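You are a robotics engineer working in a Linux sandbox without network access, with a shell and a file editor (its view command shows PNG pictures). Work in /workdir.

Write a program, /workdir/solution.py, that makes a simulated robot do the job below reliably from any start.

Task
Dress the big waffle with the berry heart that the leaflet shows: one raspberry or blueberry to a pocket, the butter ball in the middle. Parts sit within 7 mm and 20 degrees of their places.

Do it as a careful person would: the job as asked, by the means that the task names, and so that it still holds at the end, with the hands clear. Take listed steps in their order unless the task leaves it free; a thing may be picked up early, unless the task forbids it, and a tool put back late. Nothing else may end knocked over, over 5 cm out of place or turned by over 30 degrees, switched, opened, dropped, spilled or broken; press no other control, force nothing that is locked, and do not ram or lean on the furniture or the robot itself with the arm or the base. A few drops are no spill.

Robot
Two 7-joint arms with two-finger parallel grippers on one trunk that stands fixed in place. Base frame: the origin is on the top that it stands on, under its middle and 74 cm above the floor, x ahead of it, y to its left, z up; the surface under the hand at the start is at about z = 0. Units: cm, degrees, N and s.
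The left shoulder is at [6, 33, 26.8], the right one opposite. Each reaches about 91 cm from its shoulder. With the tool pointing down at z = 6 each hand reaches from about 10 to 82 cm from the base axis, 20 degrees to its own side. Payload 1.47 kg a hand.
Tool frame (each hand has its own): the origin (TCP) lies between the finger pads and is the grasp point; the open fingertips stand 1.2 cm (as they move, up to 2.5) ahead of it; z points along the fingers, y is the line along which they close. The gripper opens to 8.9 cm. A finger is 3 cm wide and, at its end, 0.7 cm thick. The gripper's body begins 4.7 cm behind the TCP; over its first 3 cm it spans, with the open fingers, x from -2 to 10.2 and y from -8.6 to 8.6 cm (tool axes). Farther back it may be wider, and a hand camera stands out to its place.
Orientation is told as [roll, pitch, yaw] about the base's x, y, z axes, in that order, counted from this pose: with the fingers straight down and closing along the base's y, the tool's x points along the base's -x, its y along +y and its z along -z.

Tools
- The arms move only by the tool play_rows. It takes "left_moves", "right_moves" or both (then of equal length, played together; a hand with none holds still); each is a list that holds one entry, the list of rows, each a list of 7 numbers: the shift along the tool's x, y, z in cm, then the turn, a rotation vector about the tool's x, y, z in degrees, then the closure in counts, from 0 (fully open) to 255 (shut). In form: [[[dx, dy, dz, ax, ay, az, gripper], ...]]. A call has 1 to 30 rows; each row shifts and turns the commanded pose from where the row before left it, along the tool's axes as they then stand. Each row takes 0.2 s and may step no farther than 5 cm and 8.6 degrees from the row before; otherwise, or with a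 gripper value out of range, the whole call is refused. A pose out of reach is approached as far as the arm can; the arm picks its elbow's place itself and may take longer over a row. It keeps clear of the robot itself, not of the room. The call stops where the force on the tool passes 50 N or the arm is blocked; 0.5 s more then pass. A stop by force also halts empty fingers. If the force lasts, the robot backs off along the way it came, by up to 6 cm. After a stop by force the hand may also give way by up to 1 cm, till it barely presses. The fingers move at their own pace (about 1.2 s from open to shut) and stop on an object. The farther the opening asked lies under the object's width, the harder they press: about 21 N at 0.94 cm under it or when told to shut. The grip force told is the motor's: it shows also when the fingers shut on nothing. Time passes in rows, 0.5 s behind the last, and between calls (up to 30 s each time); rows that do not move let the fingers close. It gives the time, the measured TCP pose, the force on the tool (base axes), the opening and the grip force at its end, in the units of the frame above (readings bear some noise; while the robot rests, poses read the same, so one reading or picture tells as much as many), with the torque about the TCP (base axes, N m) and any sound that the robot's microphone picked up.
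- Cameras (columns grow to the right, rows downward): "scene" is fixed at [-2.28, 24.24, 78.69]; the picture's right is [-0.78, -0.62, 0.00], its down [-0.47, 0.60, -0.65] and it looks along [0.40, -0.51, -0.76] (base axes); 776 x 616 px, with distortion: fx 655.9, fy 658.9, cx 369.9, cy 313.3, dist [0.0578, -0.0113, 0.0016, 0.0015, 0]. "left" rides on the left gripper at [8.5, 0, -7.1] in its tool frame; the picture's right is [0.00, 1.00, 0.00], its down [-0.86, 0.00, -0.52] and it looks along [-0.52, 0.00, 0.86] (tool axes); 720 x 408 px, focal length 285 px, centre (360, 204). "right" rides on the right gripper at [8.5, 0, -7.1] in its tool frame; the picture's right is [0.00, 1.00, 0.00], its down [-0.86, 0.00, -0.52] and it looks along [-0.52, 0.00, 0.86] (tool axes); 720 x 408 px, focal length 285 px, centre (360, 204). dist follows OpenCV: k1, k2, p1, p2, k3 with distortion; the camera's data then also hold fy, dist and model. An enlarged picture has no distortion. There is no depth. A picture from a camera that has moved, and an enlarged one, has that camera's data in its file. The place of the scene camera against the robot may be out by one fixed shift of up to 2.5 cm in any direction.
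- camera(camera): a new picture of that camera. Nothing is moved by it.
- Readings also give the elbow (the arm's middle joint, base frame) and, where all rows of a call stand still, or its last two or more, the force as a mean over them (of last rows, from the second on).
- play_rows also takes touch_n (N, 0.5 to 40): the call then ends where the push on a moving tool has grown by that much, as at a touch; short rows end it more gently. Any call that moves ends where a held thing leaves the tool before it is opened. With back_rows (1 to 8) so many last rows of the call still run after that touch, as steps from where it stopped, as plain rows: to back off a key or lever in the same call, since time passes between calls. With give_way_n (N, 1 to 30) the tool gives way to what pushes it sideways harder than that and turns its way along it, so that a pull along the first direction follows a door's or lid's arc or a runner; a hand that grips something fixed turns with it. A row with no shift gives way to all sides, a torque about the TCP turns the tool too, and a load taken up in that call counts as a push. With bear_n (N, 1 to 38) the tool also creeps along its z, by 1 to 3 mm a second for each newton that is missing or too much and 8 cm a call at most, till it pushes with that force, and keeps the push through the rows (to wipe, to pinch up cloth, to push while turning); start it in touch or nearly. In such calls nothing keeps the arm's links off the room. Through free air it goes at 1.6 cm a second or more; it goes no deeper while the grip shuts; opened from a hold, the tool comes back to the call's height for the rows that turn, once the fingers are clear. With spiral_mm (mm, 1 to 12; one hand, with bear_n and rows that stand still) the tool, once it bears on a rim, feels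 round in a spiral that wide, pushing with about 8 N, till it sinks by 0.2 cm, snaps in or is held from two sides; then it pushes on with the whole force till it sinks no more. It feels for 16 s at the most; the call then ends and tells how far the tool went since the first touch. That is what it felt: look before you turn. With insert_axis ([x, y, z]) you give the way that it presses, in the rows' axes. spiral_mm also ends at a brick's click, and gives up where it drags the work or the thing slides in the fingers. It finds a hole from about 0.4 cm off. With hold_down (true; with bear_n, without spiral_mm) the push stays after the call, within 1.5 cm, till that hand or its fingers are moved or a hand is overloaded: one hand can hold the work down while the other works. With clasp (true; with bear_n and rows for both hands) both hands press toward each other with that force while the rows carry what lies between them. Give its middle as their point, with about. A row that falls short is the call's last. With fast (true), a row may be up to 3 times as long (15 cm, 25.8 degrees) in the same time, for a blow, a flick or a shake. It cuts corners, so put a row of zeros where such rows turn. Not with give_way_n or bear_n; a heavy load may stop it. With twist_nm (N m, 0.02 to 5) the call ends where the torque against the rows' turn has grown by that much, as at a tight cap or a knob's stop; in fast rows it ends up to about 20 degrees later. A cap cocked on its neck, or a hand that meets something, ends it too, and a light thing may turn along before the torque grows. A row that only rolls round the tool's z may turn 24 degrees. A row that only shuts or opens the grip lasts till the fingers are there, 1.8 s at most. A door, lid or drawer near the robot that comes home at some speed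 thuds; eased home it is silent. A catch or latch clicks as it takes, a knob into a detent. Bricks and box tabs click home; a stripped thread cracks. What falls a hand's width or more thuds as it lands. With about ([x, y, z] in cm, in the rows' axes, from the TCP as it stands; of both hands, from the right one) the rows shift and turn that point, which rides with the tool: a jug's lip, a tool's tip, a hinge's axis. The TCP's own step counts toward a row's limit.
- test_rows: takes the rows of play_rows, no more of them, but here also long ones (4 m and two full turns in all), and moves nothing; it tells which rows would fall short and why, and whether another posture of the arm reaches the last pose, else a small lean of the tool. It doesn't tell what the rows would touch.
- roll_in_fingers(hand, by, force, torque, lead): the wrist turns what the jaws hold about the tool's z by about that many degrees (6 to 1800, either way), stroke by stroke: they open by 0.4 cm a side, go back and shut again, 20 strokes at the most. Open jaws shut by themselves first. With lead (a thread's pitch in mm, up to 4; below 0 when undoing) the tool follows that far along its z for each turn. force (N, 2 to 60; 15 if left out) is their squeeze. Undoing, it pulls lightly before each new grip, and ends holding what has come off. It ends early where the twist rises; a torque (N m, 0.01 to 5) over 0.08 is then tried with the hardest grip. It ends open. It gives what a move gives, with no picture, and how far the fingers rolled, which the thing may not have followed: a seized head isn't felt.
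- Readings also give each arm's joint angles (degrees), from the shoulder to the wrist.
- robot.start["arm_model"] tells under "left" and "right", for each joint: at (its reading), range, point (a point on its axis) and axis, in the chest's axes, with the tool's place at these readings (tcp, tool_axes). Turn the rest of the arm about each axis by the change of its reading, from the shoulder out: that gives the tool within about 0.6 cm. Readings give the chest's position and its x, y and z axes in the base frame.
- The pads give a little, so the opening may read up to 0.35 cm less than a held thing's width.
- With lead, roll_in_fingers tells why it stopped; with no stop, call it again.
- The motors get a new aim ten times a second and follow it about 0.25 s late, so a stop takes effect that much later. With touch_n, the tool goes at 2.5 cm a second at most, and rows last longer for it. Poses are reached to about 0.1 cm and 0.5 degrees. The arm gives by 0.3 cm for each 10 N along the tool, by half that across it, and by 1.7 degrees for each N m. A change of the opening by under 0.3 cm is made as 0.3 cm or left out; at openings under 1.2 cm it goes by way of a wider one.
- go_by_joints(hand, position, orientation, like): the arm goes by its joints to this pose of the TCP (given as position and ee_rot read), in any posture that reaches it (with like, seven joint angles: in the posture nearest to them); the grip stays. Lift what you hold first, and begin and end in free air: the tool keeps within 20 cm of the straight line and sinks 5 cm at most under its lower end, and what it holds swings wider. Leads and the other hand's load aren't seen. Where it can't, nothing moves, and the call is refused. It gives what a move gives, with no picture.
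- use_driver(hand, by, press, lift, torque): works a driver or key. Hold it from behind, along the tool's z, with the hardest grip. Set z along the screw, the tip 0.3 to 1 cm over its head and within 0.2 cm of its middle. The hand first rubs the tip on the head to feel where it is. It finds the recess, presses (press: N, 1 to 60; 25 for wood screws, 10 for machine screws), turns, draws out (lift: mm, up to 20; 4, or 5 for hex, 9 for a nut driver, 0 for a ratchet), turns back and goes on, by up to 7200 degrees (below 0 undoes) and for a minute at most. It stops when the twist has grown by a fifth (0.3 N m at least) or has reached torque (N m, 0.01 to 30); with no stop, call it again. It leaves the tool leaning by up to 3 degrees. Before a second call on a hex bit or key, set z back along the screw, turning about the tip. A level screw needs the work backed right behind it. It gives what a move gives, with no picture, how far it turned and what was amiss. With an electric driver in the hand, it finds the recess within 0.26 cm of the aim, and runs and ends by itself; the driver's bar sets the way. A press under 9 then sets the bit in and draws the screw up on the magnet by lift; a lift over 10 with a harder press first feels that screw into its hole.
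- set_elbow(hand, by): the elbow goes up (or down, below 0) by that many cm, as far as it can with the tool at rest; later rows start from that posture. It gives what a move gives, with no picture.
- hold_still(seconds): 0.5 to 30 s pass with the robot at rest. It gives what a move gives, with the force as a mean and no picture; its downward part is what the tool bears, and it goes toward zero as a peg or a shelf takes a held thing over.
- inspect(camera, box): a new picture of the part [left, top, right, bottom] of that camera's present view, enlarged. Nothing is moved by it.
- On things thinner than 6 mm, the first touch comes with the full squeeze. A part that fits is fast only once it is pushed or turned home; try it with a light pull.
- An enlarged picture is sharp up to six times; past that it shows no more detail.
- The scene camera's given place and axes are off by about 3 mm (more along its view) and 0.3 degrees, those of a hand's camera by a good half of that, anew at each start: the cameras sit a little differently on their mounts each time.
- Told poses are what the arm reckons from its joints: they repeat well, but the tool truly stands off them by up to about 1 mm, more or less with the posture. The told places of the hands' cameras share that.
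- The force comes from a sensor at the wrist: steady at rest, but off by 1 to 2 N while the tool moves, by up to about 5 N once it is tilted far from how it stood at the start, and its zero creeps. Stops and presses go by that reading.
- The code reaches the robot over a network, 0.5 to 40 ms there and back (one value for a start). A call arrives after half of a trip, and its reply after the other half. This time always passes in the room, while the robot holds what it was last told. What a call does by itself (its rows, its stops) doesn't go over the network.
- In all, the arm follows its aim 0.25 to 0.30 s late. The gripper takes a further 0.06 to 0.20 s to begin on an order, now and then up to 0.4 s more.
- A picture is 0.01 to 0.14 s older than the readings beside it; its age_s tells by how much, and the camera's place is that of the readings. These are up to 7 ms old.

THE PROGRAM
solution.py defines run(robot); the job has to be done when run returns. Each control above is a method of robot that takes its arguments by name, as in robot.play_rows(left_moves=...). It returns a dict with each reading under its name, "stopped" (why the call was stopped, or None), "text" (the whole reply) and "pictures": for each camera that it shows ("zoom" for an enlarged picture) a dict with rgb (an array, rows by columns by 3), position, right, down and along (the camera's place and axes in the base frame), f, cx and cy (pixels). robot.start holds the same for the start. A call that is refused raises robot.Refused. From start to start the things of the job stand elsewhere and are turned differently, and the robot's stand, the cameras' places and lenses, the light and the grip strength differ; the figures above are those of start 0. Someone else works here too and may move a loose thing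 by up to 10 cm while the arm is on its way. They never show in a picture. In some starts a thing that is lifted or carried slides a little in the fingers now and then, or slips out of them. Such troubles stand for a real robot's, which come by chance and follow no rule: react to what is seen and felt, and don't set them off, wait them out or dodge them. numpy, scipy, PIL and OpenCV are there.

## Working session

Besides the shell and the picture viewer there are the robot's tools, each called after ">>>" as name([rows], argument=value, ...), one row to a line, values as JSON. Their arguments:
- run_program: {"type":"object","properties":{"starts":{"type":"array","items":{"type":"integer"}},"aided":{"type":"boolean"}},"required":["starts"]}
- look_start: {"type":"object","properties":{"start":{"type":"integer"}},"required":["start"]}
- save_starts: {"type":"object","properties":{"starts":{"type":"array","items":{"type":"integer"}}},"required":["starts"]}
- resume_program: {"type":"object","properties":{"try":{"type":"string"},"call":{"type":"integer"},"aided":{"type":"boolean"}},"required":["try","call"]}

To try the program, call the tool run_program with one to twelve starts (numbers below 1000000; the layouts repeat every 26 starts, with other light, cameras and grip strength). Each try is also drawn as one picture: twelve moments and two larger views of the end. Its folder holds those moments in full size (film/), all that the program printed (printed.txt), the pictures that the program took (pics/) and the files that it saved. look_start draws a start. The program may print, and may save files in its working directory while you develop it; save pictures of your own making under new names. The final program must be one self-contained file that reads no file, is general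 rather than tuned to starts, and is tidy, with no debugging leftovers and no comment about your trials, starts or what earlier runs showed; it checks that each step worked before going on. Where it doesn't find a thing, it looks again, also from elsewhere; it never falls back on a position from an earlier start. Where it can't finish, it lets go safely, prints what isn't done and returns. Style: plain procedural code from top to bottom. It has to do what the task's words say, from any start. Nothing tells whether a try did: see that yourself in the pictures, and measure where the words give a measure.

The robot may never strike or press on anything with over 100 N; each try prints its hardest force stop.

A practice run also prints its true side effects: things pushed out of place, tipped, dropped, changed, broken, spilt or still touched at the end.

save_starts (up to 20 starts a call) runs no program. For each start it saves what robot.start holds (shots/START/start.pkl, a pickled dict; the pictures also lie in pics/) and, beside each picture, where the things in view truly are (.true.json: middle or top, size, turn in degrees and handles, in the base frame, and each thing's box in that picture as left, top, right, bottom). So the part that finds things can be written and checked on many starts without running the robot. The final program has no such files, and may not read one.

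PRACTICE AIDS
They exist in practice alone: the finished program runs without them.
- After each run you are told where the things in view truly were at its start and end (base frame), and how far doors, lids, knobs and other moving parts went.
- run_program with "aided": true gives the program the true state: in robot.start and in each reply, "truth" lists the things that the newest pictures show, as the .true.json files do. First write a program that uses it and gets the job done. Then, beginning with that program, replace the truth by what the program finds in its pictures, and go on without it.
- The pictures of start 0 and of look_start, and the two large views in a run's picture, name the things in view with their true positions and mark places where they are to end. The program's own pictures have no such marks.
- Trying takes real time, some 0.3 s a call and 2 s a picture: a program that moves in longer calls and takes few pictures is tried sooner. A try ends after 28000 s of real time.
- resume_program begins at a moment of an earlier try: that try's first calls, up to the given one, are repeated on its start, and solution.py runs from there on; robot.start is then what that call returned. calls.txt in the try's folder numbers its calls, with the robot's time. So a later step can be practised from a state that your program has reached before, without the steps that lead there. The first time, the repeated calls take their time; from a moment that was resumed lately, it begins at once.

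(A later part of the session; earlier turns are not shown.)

```bash
cd /workdir && ls && cat mk.sh && wc -l p*.py dbg.py && cat p1_motion.py
```

```text
__pycache__
bak
body.py
crops.py
dbg.py
dev.py
final.py
grip1.py
grip2.py
gripexp.py
held.pkl
lib.py
mk.sh
mont.py
p1_motion.py
p2_vision.py
p2b_axis.py
p3_plan.py
p4_job.py
pics
probe_base.py
probe_free.py
probe_rod.py
probe_route.py
runs
shots
solution.py
start0
t1.py
t10.py
t11.py
t12.py
t13.py
t14.py
t15.py
t16.py
t17.py
t18.py
t19.py
t2.py
t20.py
t21.py
t22.py
t3.py
t4.py
t5.py
t6.py
t7.py
t8.py
t9.py
v
wdata.pkl
#!/bin/bash
cat p1_motion.py p2_vision.py p2b_axis.py p3_plan.py p4_job.py > final.py
if [ "$1" = final ]; then cp final.py solution.py; else cat final.py dbg.py > solution.py; fi
python3 -m py_compile solution.py && wc -l solution.py
  155 p1_motion.py
  377 p2_vision.py
    0 p2b_axis.py
  179 p3_plan.py
  317 p4_job.py
   26 probe_base.py
   32 probe_free.py
   26 probe_rod.py
   16 probe_route.py
   78 dbg.py
 1206 total
import contextlib

import cv2
import numpy as np
from scipy.ndimage import map_coordinates
from scipy.optimize import least_squares, minimize
from scipy.spatial.distance import cdist
from scipy.spatial.transform import Rotation

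# ---------------------------------------------------------------- the arm
# A pose is (tip, yaw, lean): the point between the fingertips, the hand's heading, and
# how far its body leans toward that heading (a turn about the closing line).
DOWN = np.diag([-1.0, 1.0, -1.0])
TIP = 2.48                        # fingertips ahead of the TCP, jaws nearly shut
BASE = np.array([6.0, -33.0])     # the right arm's base axis
AJAR = 170                        # closure that leaves 3 cm between the fingers
HUB = (np.array([28.0, -18.0, 12.0]), 30.0, 0.0)
PARKED = np.array([46.0, 42.0, 35.0])
UP = np.array([0.0, 0.0, 1.0])
# Joint angles that lead, high over the table, into the posture with the wrist turned
# outward. In it the hand comes close to the arm's own base, whatever its heading.
POSTURES = ([-20, -45, 15, 125, 75, 90, 40], [-25, -25, 65, 112, 150, -40, 30],
            [-75, 22, 120, 135, 157, -58, 30])

state = {}


def call(robot, control, **arguments):
    state['reply'] = getattr(robot, control)(**arguments)
    return state['reply']


def axes(yaw, lean, roll=0.0):
    return Rotation.from_euler('xyz', [roll, lean, yaw], degrees=True).as_matrix() @ DOWN


def tool_frame(hand='right'):
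    roll, lean, yaw = state['reply'][hand + '_ee_rot']
    return np.array(state['reply'][hand + '_position'], float), axes(yaw, lean, roll)


def polar(point):
    x, y = np.asarray(point)[:2] - BASE
    return np.hypot(x, y), np.degrees(np.arctan2(y, x))


def within_wrist(yaw, point):
    """The same heading, counted within the one turn that the wrist has at that point."""
    middle = polar(point)[1] + 32
    return (yaw - middle + 180) % 360 - 180 + middle


def present_pose():
    tcp, frame = tool_frame()
    tip = tcp + TIP * frame[:, 2]
    _, lean, yaw = state['reply']['right_ee_rot']
    return tip, within_wrist(yaw, tip), lean


def between(start, end, step, turn):
    """Poses from start to end; long ways go round the arm's base instead of across it."""
    (a, yaw_a, lean_a), (b, yaw_b, lean_b) = start, end
    (radius_a, angle_a), (radius_b, angle_b) = polar(a), polar(b)
    swing = np.radians(angle_b - angle_a)
    length = np.linalg.norm([swing * max(radius_a, radius_b), radius_b - radius_a, b[2] - a[2]])
    twist = np.hypot(yaw_b - yaw_a, lean_b - lean_a)
    count = int(np.ceil(max((length + np.radians(twist) * TIP) / step, twist / turn, 1)))
    poses = []
    for t in np.arange(1, count + 1) / count:
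        tip = a + t * (b - a)
        if length > 10:
            angle = np.radians(angle_a) + t * swing
            radius = radius_a + t * (radius_b - radius_a)
            tip[:2] = BASE + radius * np.array([np.cos(angle), np.sin(angle)])
        poses.append((tip, yaw_a + t * (yaw_b - yaw_a), lean_a + t * (lean_b - lean_a)))
    return poses


def rows_for(hand, poses, closure):
    tcp, frame = tool_frame(hand)
    rows = []
    for tip, yaw, lean in poses:
        new_frame = axes(yaw, lean)
        new_tcp = tip - TIP * new_frame[:, 2]
        rotation = Rotation.from_matrix(frame.T @ new_frame).as_rotvec(degrees=True)
        rows.append([*(frame.T @ (new_tcp - tcp)).tolist(), *rotation.tolist(), closure])
        tcp, frame = new_tcp, new_frame
    return rows


def rows_through(route, step, turn):
    legs = zip([present_pose(), *route], route)
    return rows_for('right', [pose for a, b in legs for pose in between(a, b, step, turn)], state['closure'])


def move(robot, route, step=4.5, **options):
    """Goes through the poses of the route. Returns why it did not get to their end, or None."""
    rows = rows_through(route, step, 7.5) + [[0] * 6 + [state['closure']]]
    pieces = int(np.linalg.norm(rows[0][3:6]) / 8.4 + np.linalg.norm(rows[0][:3]) / 50) + 1
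    rows[:1] = [[*(value / pieces for value in rows[0][:6]), state['closure']]] * pieces
    for first in range(0, len(rows), 30):
        reply = call(robot, 'play_rows', right_moves=[rows[first:first + 30]], **options)
        if reply['stopped'] or 'out of reach' in reply['text']:
            return reply['stopped'] or 'out of reach'
    return 'fell short' if np.linalg.norm(present_pose()[0] - route[-1][0]) > 0.8 else None


def closure_for(gap):
    return int(round(255 * (1 - gap / 8.88)))


def gap_at(closure):
    return 8.88 * (1 - closure / 255)


def in_reach(robot, route):
    for coarseness in (1, 1.4, 2, 3, 5):
        rows = rows_through(route, 3 * coarseness, 10 * coarseness)
        if len(rows) <= 30:
            break
    return 'every row is in reach' in robot.test_rows(right_moves=[rows[:30]])['text']


def set_jaws(robot, closure):
    state['closure'] = closure
    return call(robot, 'play_rows', right_moves=[[[0] * 6 + [closure]]])


def park_left_arm(robot):
    """Swings the left arm aside, stretched out so that its elbow stays in front."""
    tcp, frame = tool_frame('left')
    start, yaw = tcp + TIP * frame[:, 2], state['reply']['left_ee_rot'][2]
    above = np.array([np.clip(start[0], 42, 46), start[1] + 3, 34])
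    tips = [*np.linspace(start, above, 6)[1:], *np.linspace(above, PARKED, 13)[1:]]
    poses = [(tip, heading, 0.0) for tip, heading in zip(tips, np.linspace(yaw, yaw + 50, len(tips)))]
    call(robot, 'play_rows', left_moves=[rows_for('left', poses, 0)])


def tool_at(model, joints):
    """The TCP and the tool's axes at these joint angles."""
    tcp, frame = np.array(model['tcp']), np.array(model['tool_axes']).T
    for i in reversed(range(7)):
        turn = Rotation.from_rotvec(np.array(model['axis'][i]) * (joints[i] - model['at'][i]), degrees=True)
        tcp, frame = turn.apply(tcp - model['point'][i]) + model['point'][i], turn.as_matrix() @ frame
    return tcp + state['reply']['chest position'], frame


def take_posture(robot, postures):
    for goal in np.array(postures, float):
        start = np.array(state['reply']['right_joint angles'])
        count = int(np.abs(goal - start).max() / 55) + 1
        for joints in np.linspace(start, goal, count + 1)[1:]:
            tcp, frame = tool_at(robot.start['arm_model']['right'], joints)
            call(robot, 'go_by_joints', hand='right', position=tcp.tolist(), like=joints.tolist(),
                 orientation=Rotation.from_matrix(frame @ DOWN).as_euler('xyz', degrees=True).tolist())
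```

```bash
cd /workdir && cat p2_vision.py
```

```text
# ---------------------------------------------------------------- seeing the parts
# radius, height of the middle when it stands, closure that just clears it
KINDS = {'butter ball': (0.92, 0.90, 199), 'blueberry': (0.79, 0.75, 205), 'raspberry': (0.93, 1.00, 199)}
# What the fingers hide of the hand camera's picture (pixels).
FINGERS = np.array([(292, 228), (428, 228), (445, 262), (480, 322), (600, 410), (120, 410), (240, 322),
                    (275, 262)], np.int32)


def table_white(pictures):
    """The colour of the lit table, from the bright surfaces that fill most of these pictures."""
    pixels = np.concatenate([p['rgb'][:220:4, ::4].reshape(-1, 3) for p in pictures]).astype(float) + 1
    pixels = pixels[pixels.max(1) < 250]
    pixels = pixels[pixels[:, 1] >= np.median(pixels[:, 1])]
    return (np.median(pixels / pixels[:, 1:2], axis=0) * np.median(pixels[:, 1])).astype(np.float32)


def camera_on_tool(pictures):
    """The camera's place and axes in the tool's frame, as a mean over what these pictures tell."""
    told = np.mean([np.array([p['position'] - p['tool'][0], p['right'], p['down'], p['along']]) @ p['tool'][1]
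                    for p in pictures], axis=0)
    return told[0], told[1:].T


def make_view(picture, enlarged=False):
    """A picture's camera, and its redness and blueness: log ratios that shade changes little."""
    (tcp, frame), (place, camera_axes) = picture['tool'], state['camera']
    rgb = cv2.GaussianBlur(picture['rgb'].astype(np.float32), (0, 0), 3.0 if enlarged else 0.9) / state['white'] + 0.025
    view = {'rgb': picture['rgb'], 'red': np.log(rgb[..., 0] / rgb[..., 1]),
            'blue': np.log(rgb[..., 2] / rgb[..., 1]), 'light': rgb[..., 1],
            'f': picture['f'], 'centre': np.array([picture['cx'], picture['cy']]) - 0.5,
            'told': (tcp + frame @ place, frame @ camera_axes), 'free': np.ones(rgb.shape[:2], np.uint8)}
    if not enlarged:
        cv2.fillPoly(view['free'], [FINGERS], 0)
    return mount(view, state['mount'])


def mount(view, error):
    """Corrects a view for the shift and turn with which the camera sits on its mount."""
    position, frame = view['told']
    view['eye'] = position + frame @ error[:3]
    view['axes'] = frame @ Rotation.from_rotvec(error[3:], degrees=True).as_matrix()
    return view


def project(view, points):
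    local = (np.asarray(points, float) - view['eye']) @ view['axes']
    return view['centre'] + view['f'] * local[..., :2] / np.maximum(local[..., 2:], 1e-3)


def sample(view, image, points):
    """The image's values where these points show; nan where they are hidden or outside."""
    pixels = project(view, points).reshape(-1, 2)
    height, width = image.shape
    column, row = np.clip(np.rint(pixels), 0, [width - 1, height - 1]).astype(int).T
    values = map_coordinates(image, pixels.T[::-1], output=float, order=1, cval=np.nan)
    return np.where(view['free'][row, column], values, np.nan).reshape(np.shape(points)[:-1])


def colour_margin(view, kind):
    """Above 0 where a pixel has the colour of that kind."""
    red, blue = view['red'], view['blue']
    if kind == 'raspberry':
        return np.minimum(red + 0.6 * blue - 0.36, red - 0.36)
    if kind == 'blueberry':
        gloom = np.clip(np.log(0.3 / view['light']), 0, 0.9)
        return np.minimum(blue + 0.9 * red, blue - 0.7 * red) - 0.11 + 0.17 * gloom
    return np.minimum(np.minimum(-0.27 - blue, blue + 1.0), -3 * (red + 0.3 * blue))


def fit_cone(rays, slack):
    """The cone that most of these unit rays lie on: axis, half angle, and which rays do."""
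    picks = np.random.default_rng(0).integers(len(rays), size=(60, 2))
    triples = (picks[:, :1] + np.arange(3) * (len(rays) // 10 + picks[:, 1:] // 4)) % len(rays)
    normals = np.linalg.pinv(rays[triples]).sum(2)
    normals /= np.linalg.norm(normals, axis=1, keepdims=True)
    angles = np.arccos(np.clip(normals @ rays.T, -1, 1))
    near = np.abs(angles - angles[np.arange(60), triples[:, 0], None]) < slack
    on = near[near.sum(1).argmax()]
    for _ in range(3):
        axis = np.linalg.lstsq(rays[on], np.ones(on.sum()), rcond=None)[0]
        axis /= np.linalg.norm(axis)
        angle = np.arccos(np.clip(rays @ axis, -1, 1))
        half = angle[on].mean()
        on = np.abs(angle - half) <= max(slack, np.abs(angle - half)[on].min())
    return axis, half, on


def find_balls(view, kind):
    """Round patches of that kind's colour: their direction in the camera's axes, and distance."""
    margin = colour_margin(view, kind)
    mask = cv2.morphologyEx((margin > 0).astype(np.uint8), cv2.MORPH_OPEN, np.ones((3, 3), np.uint8))
    usable = cv2.erode(view['free'], np.ones((3, 3), np.uint8), borderValue=0)
    balls = []
    for contour in cv2.findContours(mask & view['free'], cv2.RETR_LIST, cv2.CHAIN_APPROX_NONE)[0]:
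        area = -cv2.contourArea(contour, oriented=True)
        pixels = contour[:, 0]
        pixels = pixels[usable[pixels[:, 1], pixels[:, 0]] > 0]
        rays = np.c_[(pixels - view['centre']) / view['f'], np.ones(len(pixels))]
        rays /= np.linalg.norm(rays, axis=1, keepdims=True)
        size = min(np.sqrt(max(area, 0) / np.pi), 0.08 * view['f'])
        for _ in range(10 if area > 30 else 0):
            if len(rays) < 2.2 * size + 8:
                break
            axis, half, on = fit_cone(rays, (0.75 + 0.035 * size) / view['f'])
            across = np.cross(axis, [0, 1, 0])
            across = np.array([across, np.cross(axis, across)]) / np.linalg.norm(across)
            sectors = np.arctan2(*(across @ rays[on].T)) * 6 / np.pi
            outline = len(np.unique(np.floor(sectors))) / 12
            rays = rays[~on]
            turn = np.arange(12) * np.pi / 6
            ring = axis + 0.6 * np.tan(half) * np.c_[np.cos(turn), np.sin(turn)] @ across
            inside = np.vstack([ring, axis, axis])
            spots = view['centre'] + view['f'] * inside[:, :2] / inside[:, 2:]
            filled = (map_coordinates(margin, spots.T[::-1], order=1, cval=1) > 0).mean()
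            if outline >= 0.5 and filled > 0.86 and half * view['f'] > 3:
                distance = KINDS[kind][0] / np.sin(half + 0.8 / view['f'])
                tint = map_coordinates(view['blue'] - view['red'], spots.T[::-1], order=1, mode='nearest')
                balls.append({'view': view, 'ray': axis, 'distance': distance, 'outline': outline,
                              'vivid': abs(tint.mean()) > 0.17})
    return balls


def direction(ball):
    return ball['view']['axes'] @ ball['ray']


def meeting_point(balls):
    across = [np.eye(3) - np.outer(direction(b), direction(b)) for b in balls]
    return np.linalg.lstsq(sum(across), sum(a @ b['view']['eye'] for a, b in zip(across, balls)), rcond=None)[0]


def agrees(ball, point, slack=0.55):
    way = point - ball['view']['eye']
    along = way @ direction(ball)
    return np.linalg.norm(way - along * direction(ball)) < slack and 0.78 < along / ball['distance'] < 1.22


def triangulate(views, kind):
    """Parts of that kind that two or more views agree on, in place and size, low over the table."""
    balls = [ball for view in views for ball in find_balls(view, kind)]
    found = []
    for i, first in enumerate(balls):
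        for second in balls[:i]:
            if first['view'] is second['view'] or direction(first) @ direction(second) > 0.985:
                continue
            point = meeting_point([first, second])
            if 0.1 < point[2] < 5.6 and agrees(first, point) and agrees(second, point):
                found.append([k for k, ball in enumerate(balls) if agrees(ball, point)])
    parts, used = [], set()
    for group in sorted(found, key=lambda group: -sum(balls[k]['outline'] for k in group)):
        if not used & set(group):
            used |= set(group)
            sightings = [balls[k] for k in group]
            point = meeting_point(sightings)
            new = all(np.linalg.norm(point - part['at']) > 1.3 for part in parts)
            if new and any(ball['vivid'] for ball in sightings):
                parts.append({'kind': kind, 'at': point, 'sightings': sightings})
    return parts


def likeness(view, kind):
    return np.clip(colour_margin(view, kind) / (0.2 if kind == 'raspberry' else 0.1), -1, 1)


def best_fit(view, kind, places):
    """The place at which a part's outline fits the picture best, and how well (1 is clean)."""
    way = places - view['eye']
    first = np.cross(way, view['axes'][:, 1])
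    second = np.cross(way, first)
    first, second = (v / np.linalg.norm(v, axis=1, keepdims=True) for v in (first, second))
    turn = np.arange(20)[:, None, None] * np.pi / 10
    spokes = KINDS[kind][0] * (np.cos(turn) * first + np.sin(turn) * second)
    rings = places + np.multiply.outer([0.5, 0.78, 0.92, 1.08, 1.22], spokes)
    values = sample(view, likeness(view, kind), rings)
    scores = np.array([1, 1, 1, -1.5, -1.5]) @ np.nan_to_num(values).mean(1) / 6
    return places[scores.argmax()], scores.max()


def flat_grid(centre, reach, step):
    offsets = np.arange(-reach, reach + step / 2, step)
    return centre + np.array([(x, y, 0) for x in offsets for y in offsets])


def pinpoint(view, kind, guess, reach=0.9):
    """Where, at the guessed height, a part shows near the guess; None if it doesn't."""
    place, _ = best_fit(view, kind, flat_grid(guess, reach, 0.1))
    place, score = best_fit(view, kind, flat_grid(place, 0.1, 0.025))
    return place if score > 0.3 else None


def slide_seen(view, kind, expected, frame):
    """How far along the pads a held part shows from its expected place, by its two free edges."""
    slides = np.arange(-1.2, 1.21, 0.02)
    places = expected + np.outer(slides, frame[:, 0])
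    up = np.cross(places - view['eye'], frame[:, 1])
    up /= np.linalg.norm(up, axis=1, keepdims=True)
    turn = np.radians(np.r_[-50:51:10, 130:231:10])[:, None, None]
    spokes = KINDS[kind][0] * (np.cos(turn) * up + np.sin(turn) * frame[:, 1])
    rings = places + np.multiply.outer([0.72, 0.8, 0.9, 1.1, 1.2], spokes)
    colours = np.stack([sample(view, image, rings)
                        for image in (np.log(view['light']), 2 * view['red'], 2 * view['blue'])], -1)

    def contrast(a, b):
        return np.tanh(np.nan_to_num(np.linalg.norm(colours[a] - colours[b], axis=-1)) / 0.8)

    inside = np.nan_to_num(sample(view, likeness(view, kind), rings[1]))
    scores = (contrast(2, 3) + contrast(1, 4) - contrast(0, 2) + inside / 2).mean(0)
    weights = np.clip(scores - scores.max() + 0.15, 0, None) * (np.abs(slides - slides[scores.argmax()]) < 0.25)
    return slides @ weights / weights.sum()


# ---------------------------------------------------------------- seeing the table
CELL = 0.2
MAP = np.stack(np.meshgrid(np.arange(-6, 68, CELL), np.arange(-66, 32, CELL), indexing='ij'), -1)
WAFFLE_RADIUS, WAFFLE_TOP, POCKET_FLOOR, PITCH = 9.5, 3.2, 2.4, 2.7
PLATE_RADIUS, PLATE_FLOOR, PLATE_RIM = 12.0, 0.6, 1.6
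TRAY_HALF, TRAY_CORNER, TRAY_FLOOR, TRAY_RIM = np.array([15.55, 7.55]), 2.0, 0.4, 1.1
LEAFLET_HALF, LEAFLET_SLOPE = 21.0, 0.4


def at_height(xy, z):
    return np.concatenate([xy, np.broadcast_to(z, np.shape(xy)[:-1])[..., None]], -1)


def to_local(place, xy):
    """Table coordinates in the axes of a thing that stands at place = (x, y, degrees)."""
    cos, sin = np.cos(np.radians(place[2])), np.sin(np.radians(place[2]))
    return (np.asarray(xy)[..., :2] - place[:2]) @ np.array([[cos, -sin], [sin, cos]])


def to_table(place, uv):
    return to_local(np.array([0, 0, -place[2]]), uv) + place[:2]


def from_above(views, feature, z):
    return np.array([sample(view, feature(view), at_height(MAP, z)) for view in views])


def mean_seen(values):
    return np.nansum(values, 0) / np.maximum(np.isfinite(values).sum(0), 1)


def match(image, template, reach, angles, allowed=True):
    """The place (x, y, degrees) at which the template fits the map best, and the score."""
    offsets = np.arange(-round(reach / CELL), round(reach / CELL) + 1) * CELL
    patch = np.stack(np.meshgrid(offsets, offsets, indexing='ij'), -1)
    best = None, -np.inf
    for angle in angles:
        kernel = template(to_local(np.array([0, 0, angle]), patch)).astype(np.float32)
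        scores = cv2.filter2D(np.nan_to_num(image).astype(np.float32), -1, kernel / np.abs(kernel).sum(),
                              borderType=cv2.BORDER_CONSTANT)
        scores = np.where(allowed, scores, -np.inf)
        if scores.max() > best[1]:
            best = np.array([*MAP.reshape(-1, 2)[scores.argmax()], angle]), scores.max()
    return best


def outside_tray(uv):
    """The distance from the tray's outline; below 0 inside it."""
    beyond = np.abs(uv) - TRAY_HALF + TRAY_CORNER
    return np.linalg.norm(np.maximum(beyond, 0), axis=-1) + np.minimum(beyond.max(-1), 0) - TRAY_CORNER


def find_tray(views):
    """The tray is a cooler white than the table."""
    def template(uv):
        distance = outside_tray(uv)
        return np.where(np.abs(distance) < 1.2, -np.tanh(distance / 0.1), 0)

    cool = np.fmax.reduce(from_above(views, lambda v: v['blue'] - v['red'], TRAY_RIM - 0.2))
    cool = np.clip(cool - 0.05, -0.05, 0.05) / 0.05
    place, _ = match(cool, template, 19, range(-90, 90, 4))
    place, score = match(cool, template, 19, place[2] + np.arange(-3, 3.1, 0.75))
    return place if score > 0.3 else None


def find_leaflet(views, waffle):
    """The leaflet's foot shows as a long, thin, dark line behind the waffle."""
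    def dark_line(light):
        return np.clip(np.minimum(np.roll(light, 3, 0), np.roll(light, -3, 0)) / light - 1, 0, 0.15) / 0.15

    lines = mean_seen(np.array([dark_line(m) for m in from_above(views, lambda v: v['light'], 0.1)]))
    behind = (MAP[..., 0] > waffle[0] + PLATE_RADIUS) & (np.abs(MAP[..., 1] - waffle[1]) < 28)
    return match(lines, lambda uv: (np.abs(uv[..., 0]) < 0.25) & (np.abs(uv[..., 1]) < LEAFLET_HALF), 22,
                 np.arange(-12, 12.1, 1), behind)[0]


def part_coloured(view):
    return np.maximum.reduce([colour_margin(view, kind) for kind in KINDS]) > 0


def find_waffle(views):
    """A golden disc in a blue ring, then the grid of its pockets."""
    def golden_or_blue(view):
        return 1.0 * ((view['blue'] < -0.4) | part_coloured(view)) - 1.0 * (view['red'] < -0.17)

    def template(uv):
        radius = np.linalg.norm(uv, axis=-1)
        return 1.0 * (radius < WAFFLE_RADIUS - 0.4) - 2.5 * (np.abs(radius - WAFFLE_RADIUS - 1.3) < 0.8)

    place, score = match(mean_seen(from_above(views, golden_or_blue, 2.2)), template, 13, [0])
    if score < 0.2:
        return None
    nearest = sorted(views, key=lambda view: -np.isfinite(pocket_pattern(view, place)[1]).sum()
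                     / np.linalg.norm(view['eye'][:2] - place[:2] + 1e-6).clip(12))
    return fit_pockets(nearest[0], place, range(-45, 45, 2))


def pocket_pattern(view, place):
    """Points on the waffle's top and how much paler than the ridges they look."""
    grid = flat_grid(at_height(place[:2], WAFFLE_TOP), 8.4, 0.12).reshape(141, 141, 3)
    covered = cv2.dilate(cv2.morphologyEx(part_coloured(view).astype(np.uint8), cv2.MORPH_OPEN, np.ones((5, 5))),
                         np.ones((7, 7)))
    red = sample(view, np.where((covered > 0) | (view['blue'] > -0.3), np.nan, view['red']), grid)
    red[np.linalg.norm(grid[..., :2] - place[:2], axis=-1) > 8.4] = np.nan
    weight, total = (cv2.GaussianBlur(a, (0, 0), 14) for a in (np.isfinite(red) * 1.0, np.nan_to_num(red)))
    return grid, total / np.maximum(weight, 1e-6) - red


def fit_pockets(view, guess, angles):
    """The waffle's middle pocket and its grid's turn, within half a pocket of the guess."""
    grid, pale = pocket_pattern(view, guess)
    top, pale = grid[np.isfinite(pale)], pale[np.isfinite(pale)]
    if len(top) < 3000:
        return None
    floor = top + (top - view['eye']) * (WAFFLE_TOP - POCKET_FLOOR) / (view['eye'][2] - WAFFLE_TOP)

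    def waves(angle):
        return pale @ np.exp(2j * np.pi * to_local(np.array([*guess[:2], angle]), (top + floor) / 2) / PITCH)

    def misfit(place):
        pocket = np.rint(to_local(place, top) / PITCH) * PITCH
        inside = np.minimum(1.06 - np.abs(to_local(place, top) - pocket), 0.88 - np.abs(to_local(place, floor) - pocket))
        return -np.corrcoef(np.tanh(inside.min(1) / 0.12), pale)[0, 1]

    angle = max(angles, key=lambda angle: np.abs(waves(angle)).sum())
    start = np.array([*to_table(np.array([*guess[:2], angle]), np.angle(waves(angle)) * PITCH / 2 / np.pi), angle])
    result = minimize(misfit, start, method='Nelder-Mead', options={
        'initial_simplex': start + np.vstack([np.zeros(3), np.diag([0.15, 0.15, 1.0])]), 'xatol': 0.01, 'fatol': 1e-3})
    return result.x if result.fun < -0.5 else None


def ground_height(world, xy):
    """The height of the table, the tray's floor or the plate at that spot."""
    radius = np.linalg.norm(xy[:2] - world['waffle'][:2])
    if radius < PLATE_RADIUS:
        return np.interp(radius, [WAFFLE_RADIUS, PLATE_RADIUS], [PLATE_FLOOR, PLATE_RIM])
    on_tray = world['tray'] is not None and outside_tray(to_local(world['tray'], xy)) < 0
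    return TRAY_FLOOR if on_tray else 0.0


def standing_height(world, part):
    return ground_height(world, part['at']) + KINDS[part['kind']][1]


def find_mount_error(world, views):
    """The camera's error on its mount with which the sight lines of the standing parts meet best."""
    groups = [([b for b in part['sightings'] if b['outline'] > 0.9], standing_height(world, part))
              for part in world['parts']]

    def misses(error):
        for view in views:
            mount(view, error)
        result = [error / 0.18]
        for balls, height in groups:
            if len(balls) > 1:
                spots = np.array([b['view']['eye'][:2] + direction(b)[:2] / direction(b)[2]
                                  * (height - b['view']['eye'][2]) for b in balls])
                weights = np.array([[direction(b)[2] ** 2] for b in balls])
                result.append(((spots - (spots * weights).sum(0) / weights.sum()) * weights).ravel() / 0.06)
        return np.concatenate(result)

    error = least_squares(misses, np.zeros(6), loss='soft_l1').x
    misses(error)
    return error
```

```bash
cd /workdir && cat p3_plan.py
```

```text
# ---------------------------------------------------------------- planning
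# The heart, in the leaflet's order: kind, pockets away from the robot, pockets to the left.
HEART = [('butter ball', 0, 0),
         ('blueberry', 0, 1), ('blueberry', 0, -1), ('blueberry', 1, 1), ('blueberry', 1, -1), ('blueberry', -1, 0),
         ('raspberry', 1, 0), ('raspberry', 2, 1), ('raspberry', 2, -1), ('raspberry', 1, 2), ('raspberry', 1, -2),
         ('raspberry', 0, 2), ('raspberry', 0, -2), ('raspberry', -1, 1), ('raspberry', -1, -1), ('raspberry', -2, 0)]
TRAVEL = 7.5      # fingertip height at which a held part clears the dressed waffle
BITE = 0.22       # how far the fingertips reach past a part's middle
UPRIGHT = 14      # the tilt up to which a part counts as standing
LEANS = [(-12, BITE), (-24, BITE), (15, BITE), (30, BITE), (45, BITE), (53, 0.2), (53, 0.1), (55, 0.0)]   # with their bites


def pocket_place(world, pocket, kind):
    return at_height(to_table(world['waffle'], np.array(pocket) * PITCH), POCKET_FLOOR + KINDS[kind][1])


def ring(centre, radius, z, count=None):
    turn = np.linspace(0, 2 * np.pi, count or int(radius * 14), endpoint=False)
    return at_height(centre[:2] + radius * np.c_[np.cos(turn), np.sin(turn)], z)


def tray_rim():
    around = ring(np.zeros(2), 1, 0, 480)[:, :2]
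    around = around / np.abs(around).max(1, keepdims=True) * TRAY_HALF
    inner = np.clip(around, TRAY_CORNER - TRAY_HALF, TRAY_HALF - TRAY_CORNER)
    return inner + (around - inner) / np.linalg.norm(around - inner, axis=1, keepdims=True) * (TRAY_CORNER - 0.15)


def leaflet_points(world):
    along, up = np.meshgrid(np.arange(-LEAFLET_HALF - 1, LEAFLET_HALF + 2, 2), np.arange(0, 30, 2))
    return at_height(to_table(world['leaflet'], np.stack([up * LEAFLET_SLOPE, along], -1)), up).reshape(-1, 3)


def obstacles(world, near, ignore=None, reach=13):
    """Balls (x, y, z, radius) that stand for what the hand must not touch around that spot."""
    waffle = world['waffle']
    groups = [(np.array([part['at']]), KINDS[part['kind']][0]) for part in world['parts'] if part is not ignore]
    groups += [(ring(waffle, PLATE_RADIUS - 0.1, PLATE_RIM - 0.2), 0.25),
               (ring(waffle, PLATE_RADIUS - 1.0, PLATE_RIM - 0.6), 0.2), (world['clutter'], 0.3)]
    groups += [(ring(waffle, radius, WAFFLE_TOP - 0.6), 0.45) for radius in WAFFLE_RADIUS - np.arange(0.4, 9, 1.5)]
    groups += [(ring(waffle, WAFFLE_RADIUS - 0.4, WAFFLE_TOP - 1.5), 0.45)]
    if world['tray'] is not None:
        groups.append((at_height(to_table(world['tray'], tray_rim()), TRAY_RIM - 0.2), 0.24))
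    balls = np.vstack([np.c_[points, np.full(len(points), radius)] for points, radius in groups])
    balls = balls[np.linalg.norm(balls[:, :2] - near[:2], axis=1) < reach]
    leaflet = leaflet_points(world)
    return np.vstack([balls, np.c_[leaflet, np.full(len(leaflet), 1.5)]])


def clearance(pose, balls, gap=2.5):
    """The room between the hand, its fingers that far apart, and the nearest of these balls."""
    tip, yaw, lean = pose
    x, y, z = ((balls[:, :3] - tip) @ axes(yaw, lean)).T
    y, back = np.abs(y), -z
    # x from, x to, y from, y to, rounding, behind the tips from, to
    pieces = np.array([(-1.5, 1.5, 0.7, gap / 2 + 0.75, 0, 0, 2.1), (-1.5, 1.5, 0.7, gap / 2 + 1.8, 0, 2.1, 4.6),
                       (-2, 2, 0, 5.8, 0, 4.6, 10.2), (0, 10.3, 0, 2, 0, 7.2, 11.5), (0, 0, 0, 1.5, 4.2, 10.2, 21),
                       (0, 0, 0, 0, 8, 21, 24), (0, 0, 0, 0, 11.5, 24, 31)]).T[..., None]
    across = np.hypot(x - np.clip(x, pieces[0], pieces[1]), y - np.clip(y, pieces[2], pieces[3])) - pieces[4]
    distance = np.hypot(np.maximum(across, 0), back - np.clip(back, pieces[5], pieces[6]))
    return (distance.min(0) - balls[:, 3]).min()


def strain(pose):
    """A rough measure of how far a pose lies outside what the arm can take; 0 inside."""
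    tip, yaw, lean = pose
    frame = axes(yaw, lean)
    wrist = polar(tip - 27.2 * frame[:, 2])[0] + 7.6 * frame[2, 2] ** 2
    corners = [(x, y, 0) for x in (-1.5, 1.5) for y in (-1.9, 1.9)]
    hand = tip + np.array([*corners, (0, 5, -6), (0, -5, -6), (10, 0, -9), (0, 0, -20)]) @ frame.T
    to_base = np.linalg.norm(hand[:, :2] - BASE, axis=1) - [7.6, 7.6, 7.6, 7.6, 9, 9, 9, 16]
    to_post = np.linalg.norm(hand[:, :2], axis=1) - [5, 5, 5, 5, 7, 7, 7, 9]
    roll = abs(yaw - polar(tip)[1] - 32)
    return sum(max(0, over) for over in (wrist - 61, 21 - wrist, -6 * to_base.min(), -to_post.min(), (roll - 150) / 8))


def backed_off(pose, distance):
    tip, yaw, lean = pose
    return tip - distance * axes(yaw, lean)[:, 2], yaw, lean


def hover_for(pose):
    return backed_off(pose, max(6.0, TRAVEL - pose[0][2]) if pose[0][2] < 2.5 or pose[2] else TRAVEL - pose[0][2])


def raised(pose):
    return np.array([*pose[0][:2], max(pose[0][2], TRAVEL)]), pose[1], pose[2]


def drawn_in(pose):
    """The pose moved to where the hand has room to turn."""
    radius, angle = polar(pose[0])
    radius, angle = np.clip(radius, 24, 30 if pose[2] else 34), np.radians(np.clip(angle, -20, 55))
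    tip = at_height(BASE + radius * np.array([np.cos(angle), np.sin(angle)]), max(pose[0][2], TRAVEL + 1))
    return tip, pose[1], pose[2]


def find_route(robot, world, goal, then=()):
    """A way to the goal that the arm can go, clear of the leaflet, and from there on through `then`."""
    start = present_pose()
    balls = np.c_[leaflet_points(world), np.full(len(leaflet_points(world)), 1.0)]
    level = [(drawn_in(pose)[0], pose[1], 0.0) for pose in (start, goal)]
    least = min(0, clearance(start, balls), clearance(goal, balls)) - 0.3
    for middle in ([], [drawn_in(start), *level, drawn_in(goal)]):
        route = [raised(start), *middle, raised(goal), goal]
        poses = [pose for a, b in zip(route, route[1:]) for pose in between(a, b, 3, 15)]
        if all(clearance(pose, balls) > least for pose in poses) and in_reach(robot, [*route, *then]):
            return route
    return None


def holding_pose(place, yaw, lean, offset):
    """The pose in which a part at `offset` (tool axes, from the fingertips) is at that place."""
    return place - axes(yaw, lean) @ offset, yaw, lean


def crowding(room):
    return np.clip(np.array([0.7, 0.2, 0.03]) - room, 0, None) @ [2.5, 12, 30]


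def tilt_of(axis):
    return np.degrees(np.arccos(np.clip(axis[2], -1, 1)))


def righting_lean(axis):
    """The hand's lean that best stands up a part held with this axis (tool axes), and the tilt left."""
    lean = np.clip(np.degrees(np.arctan2(axis[0], -axis[2])), -33, 55)
    return lean, tilt_of(axes(0, lean) @ axis)


def grasps(kind):
    """Leans, each with the part's place on the pads: off their middle as far as their lower corners need."""
    result = [(0, np.array([along, 0, -BITE])) for along in (0, 0.6, -0.6, 1.0, -1.0)]
    for lean, bite in LEANS:
        drop = KINDS[kind][1] - 0.12 - bite * np.cos(np.radians(lean))
        along = max(0, 1.5 - drop / abs(np.sin(np.radians(lean))))
        result.append((lean, np.array([-np.sign(lean) * along, 0, -bite])))
    return result


def grasp_choices(world, part):
    """(yaw, lean, offset, closure on the way down) of the grasps of a part, the best first."""
    balls = obstacles(world, part['at'], part, 26)
    narrow = KINDS[part['kind']][2] - 16
    fallen = tilt_of(part['axis']) > UPRIGHT
    radius, first = polar(part['at'])
    if fallen:
        first = np.degrees(np.arctan2(part['axis'][1], part['axis'][0]))
    elif radius > 16 and world['tray'] is not None:
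        first = world['tray'][2]
    choices = []
    for yaw in within_wrist(first + np.arange(0, 360, 15), part['at']):
        for lean, offset in grasps(part['kind']):
            along, bite = offset[0], -offset[2]
            if 'pocket' in part:
                offset[2] = min(-0.02, WAFFLE_TOP + 0.04 - part['at'][2])
            pose = holding_pose(part['at'], yaw, lean, offset)
            room, wide_room = (min(clearance(pose, balls, gap_at(closure)),
                                   clearance(backed_off(pose, 3), balls, gap_at(closure))) for closure in (narrow, AJAR))
            cost = crowding(room) + 0.8 * strain(pose) + 0.8 * along ** 2 + abs(yaw + 30) / 250
            cost += (2.0 + abs(lean) / 40 + 8 * (BITE - bite)) if lean else 0
            if fallen:
                cost += righting_lean(part['axis'] @ axes(yaw, lean))[1] / 7
            if room > -0.25 and not (lean and 'pocket' in part):
                choices.append((cost, yaw, lean, offset, AJAR if wide_room > 0.45 else narrow))
    return [choice[1:] for choice in sorted(choices, key=lambda choice: choice[0])]


def free_spots(world, ignore=None):
    """Places on the bare table or tray, on the parts' side of the waffle, the roomiest first."""
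    spots = MAP[::6, ::6].reshape(-1, 2)
    radius = np.linalg.norm(spots - BASE, axis=1)
    spots = spots[(radius > 20) & (radius < 44) & (spots[:, 0] > 13) & (spots[:, 1] > world['waffle'][1])]
    balls = obstacles(world, HUB[0], ignore, 60)
    room = (cdist(spots, balls[:, :2]) - balls[:, 3]).min(1)
    awkward = np.abs(np.linalg.norm(spots - BASE, axis=1) - 29) / 10 + np.clip(spots[:, 0] - 34, 0, None) / 5
    return spots[np.argsort(awkward - np.minimum(room, 4.5))]
```

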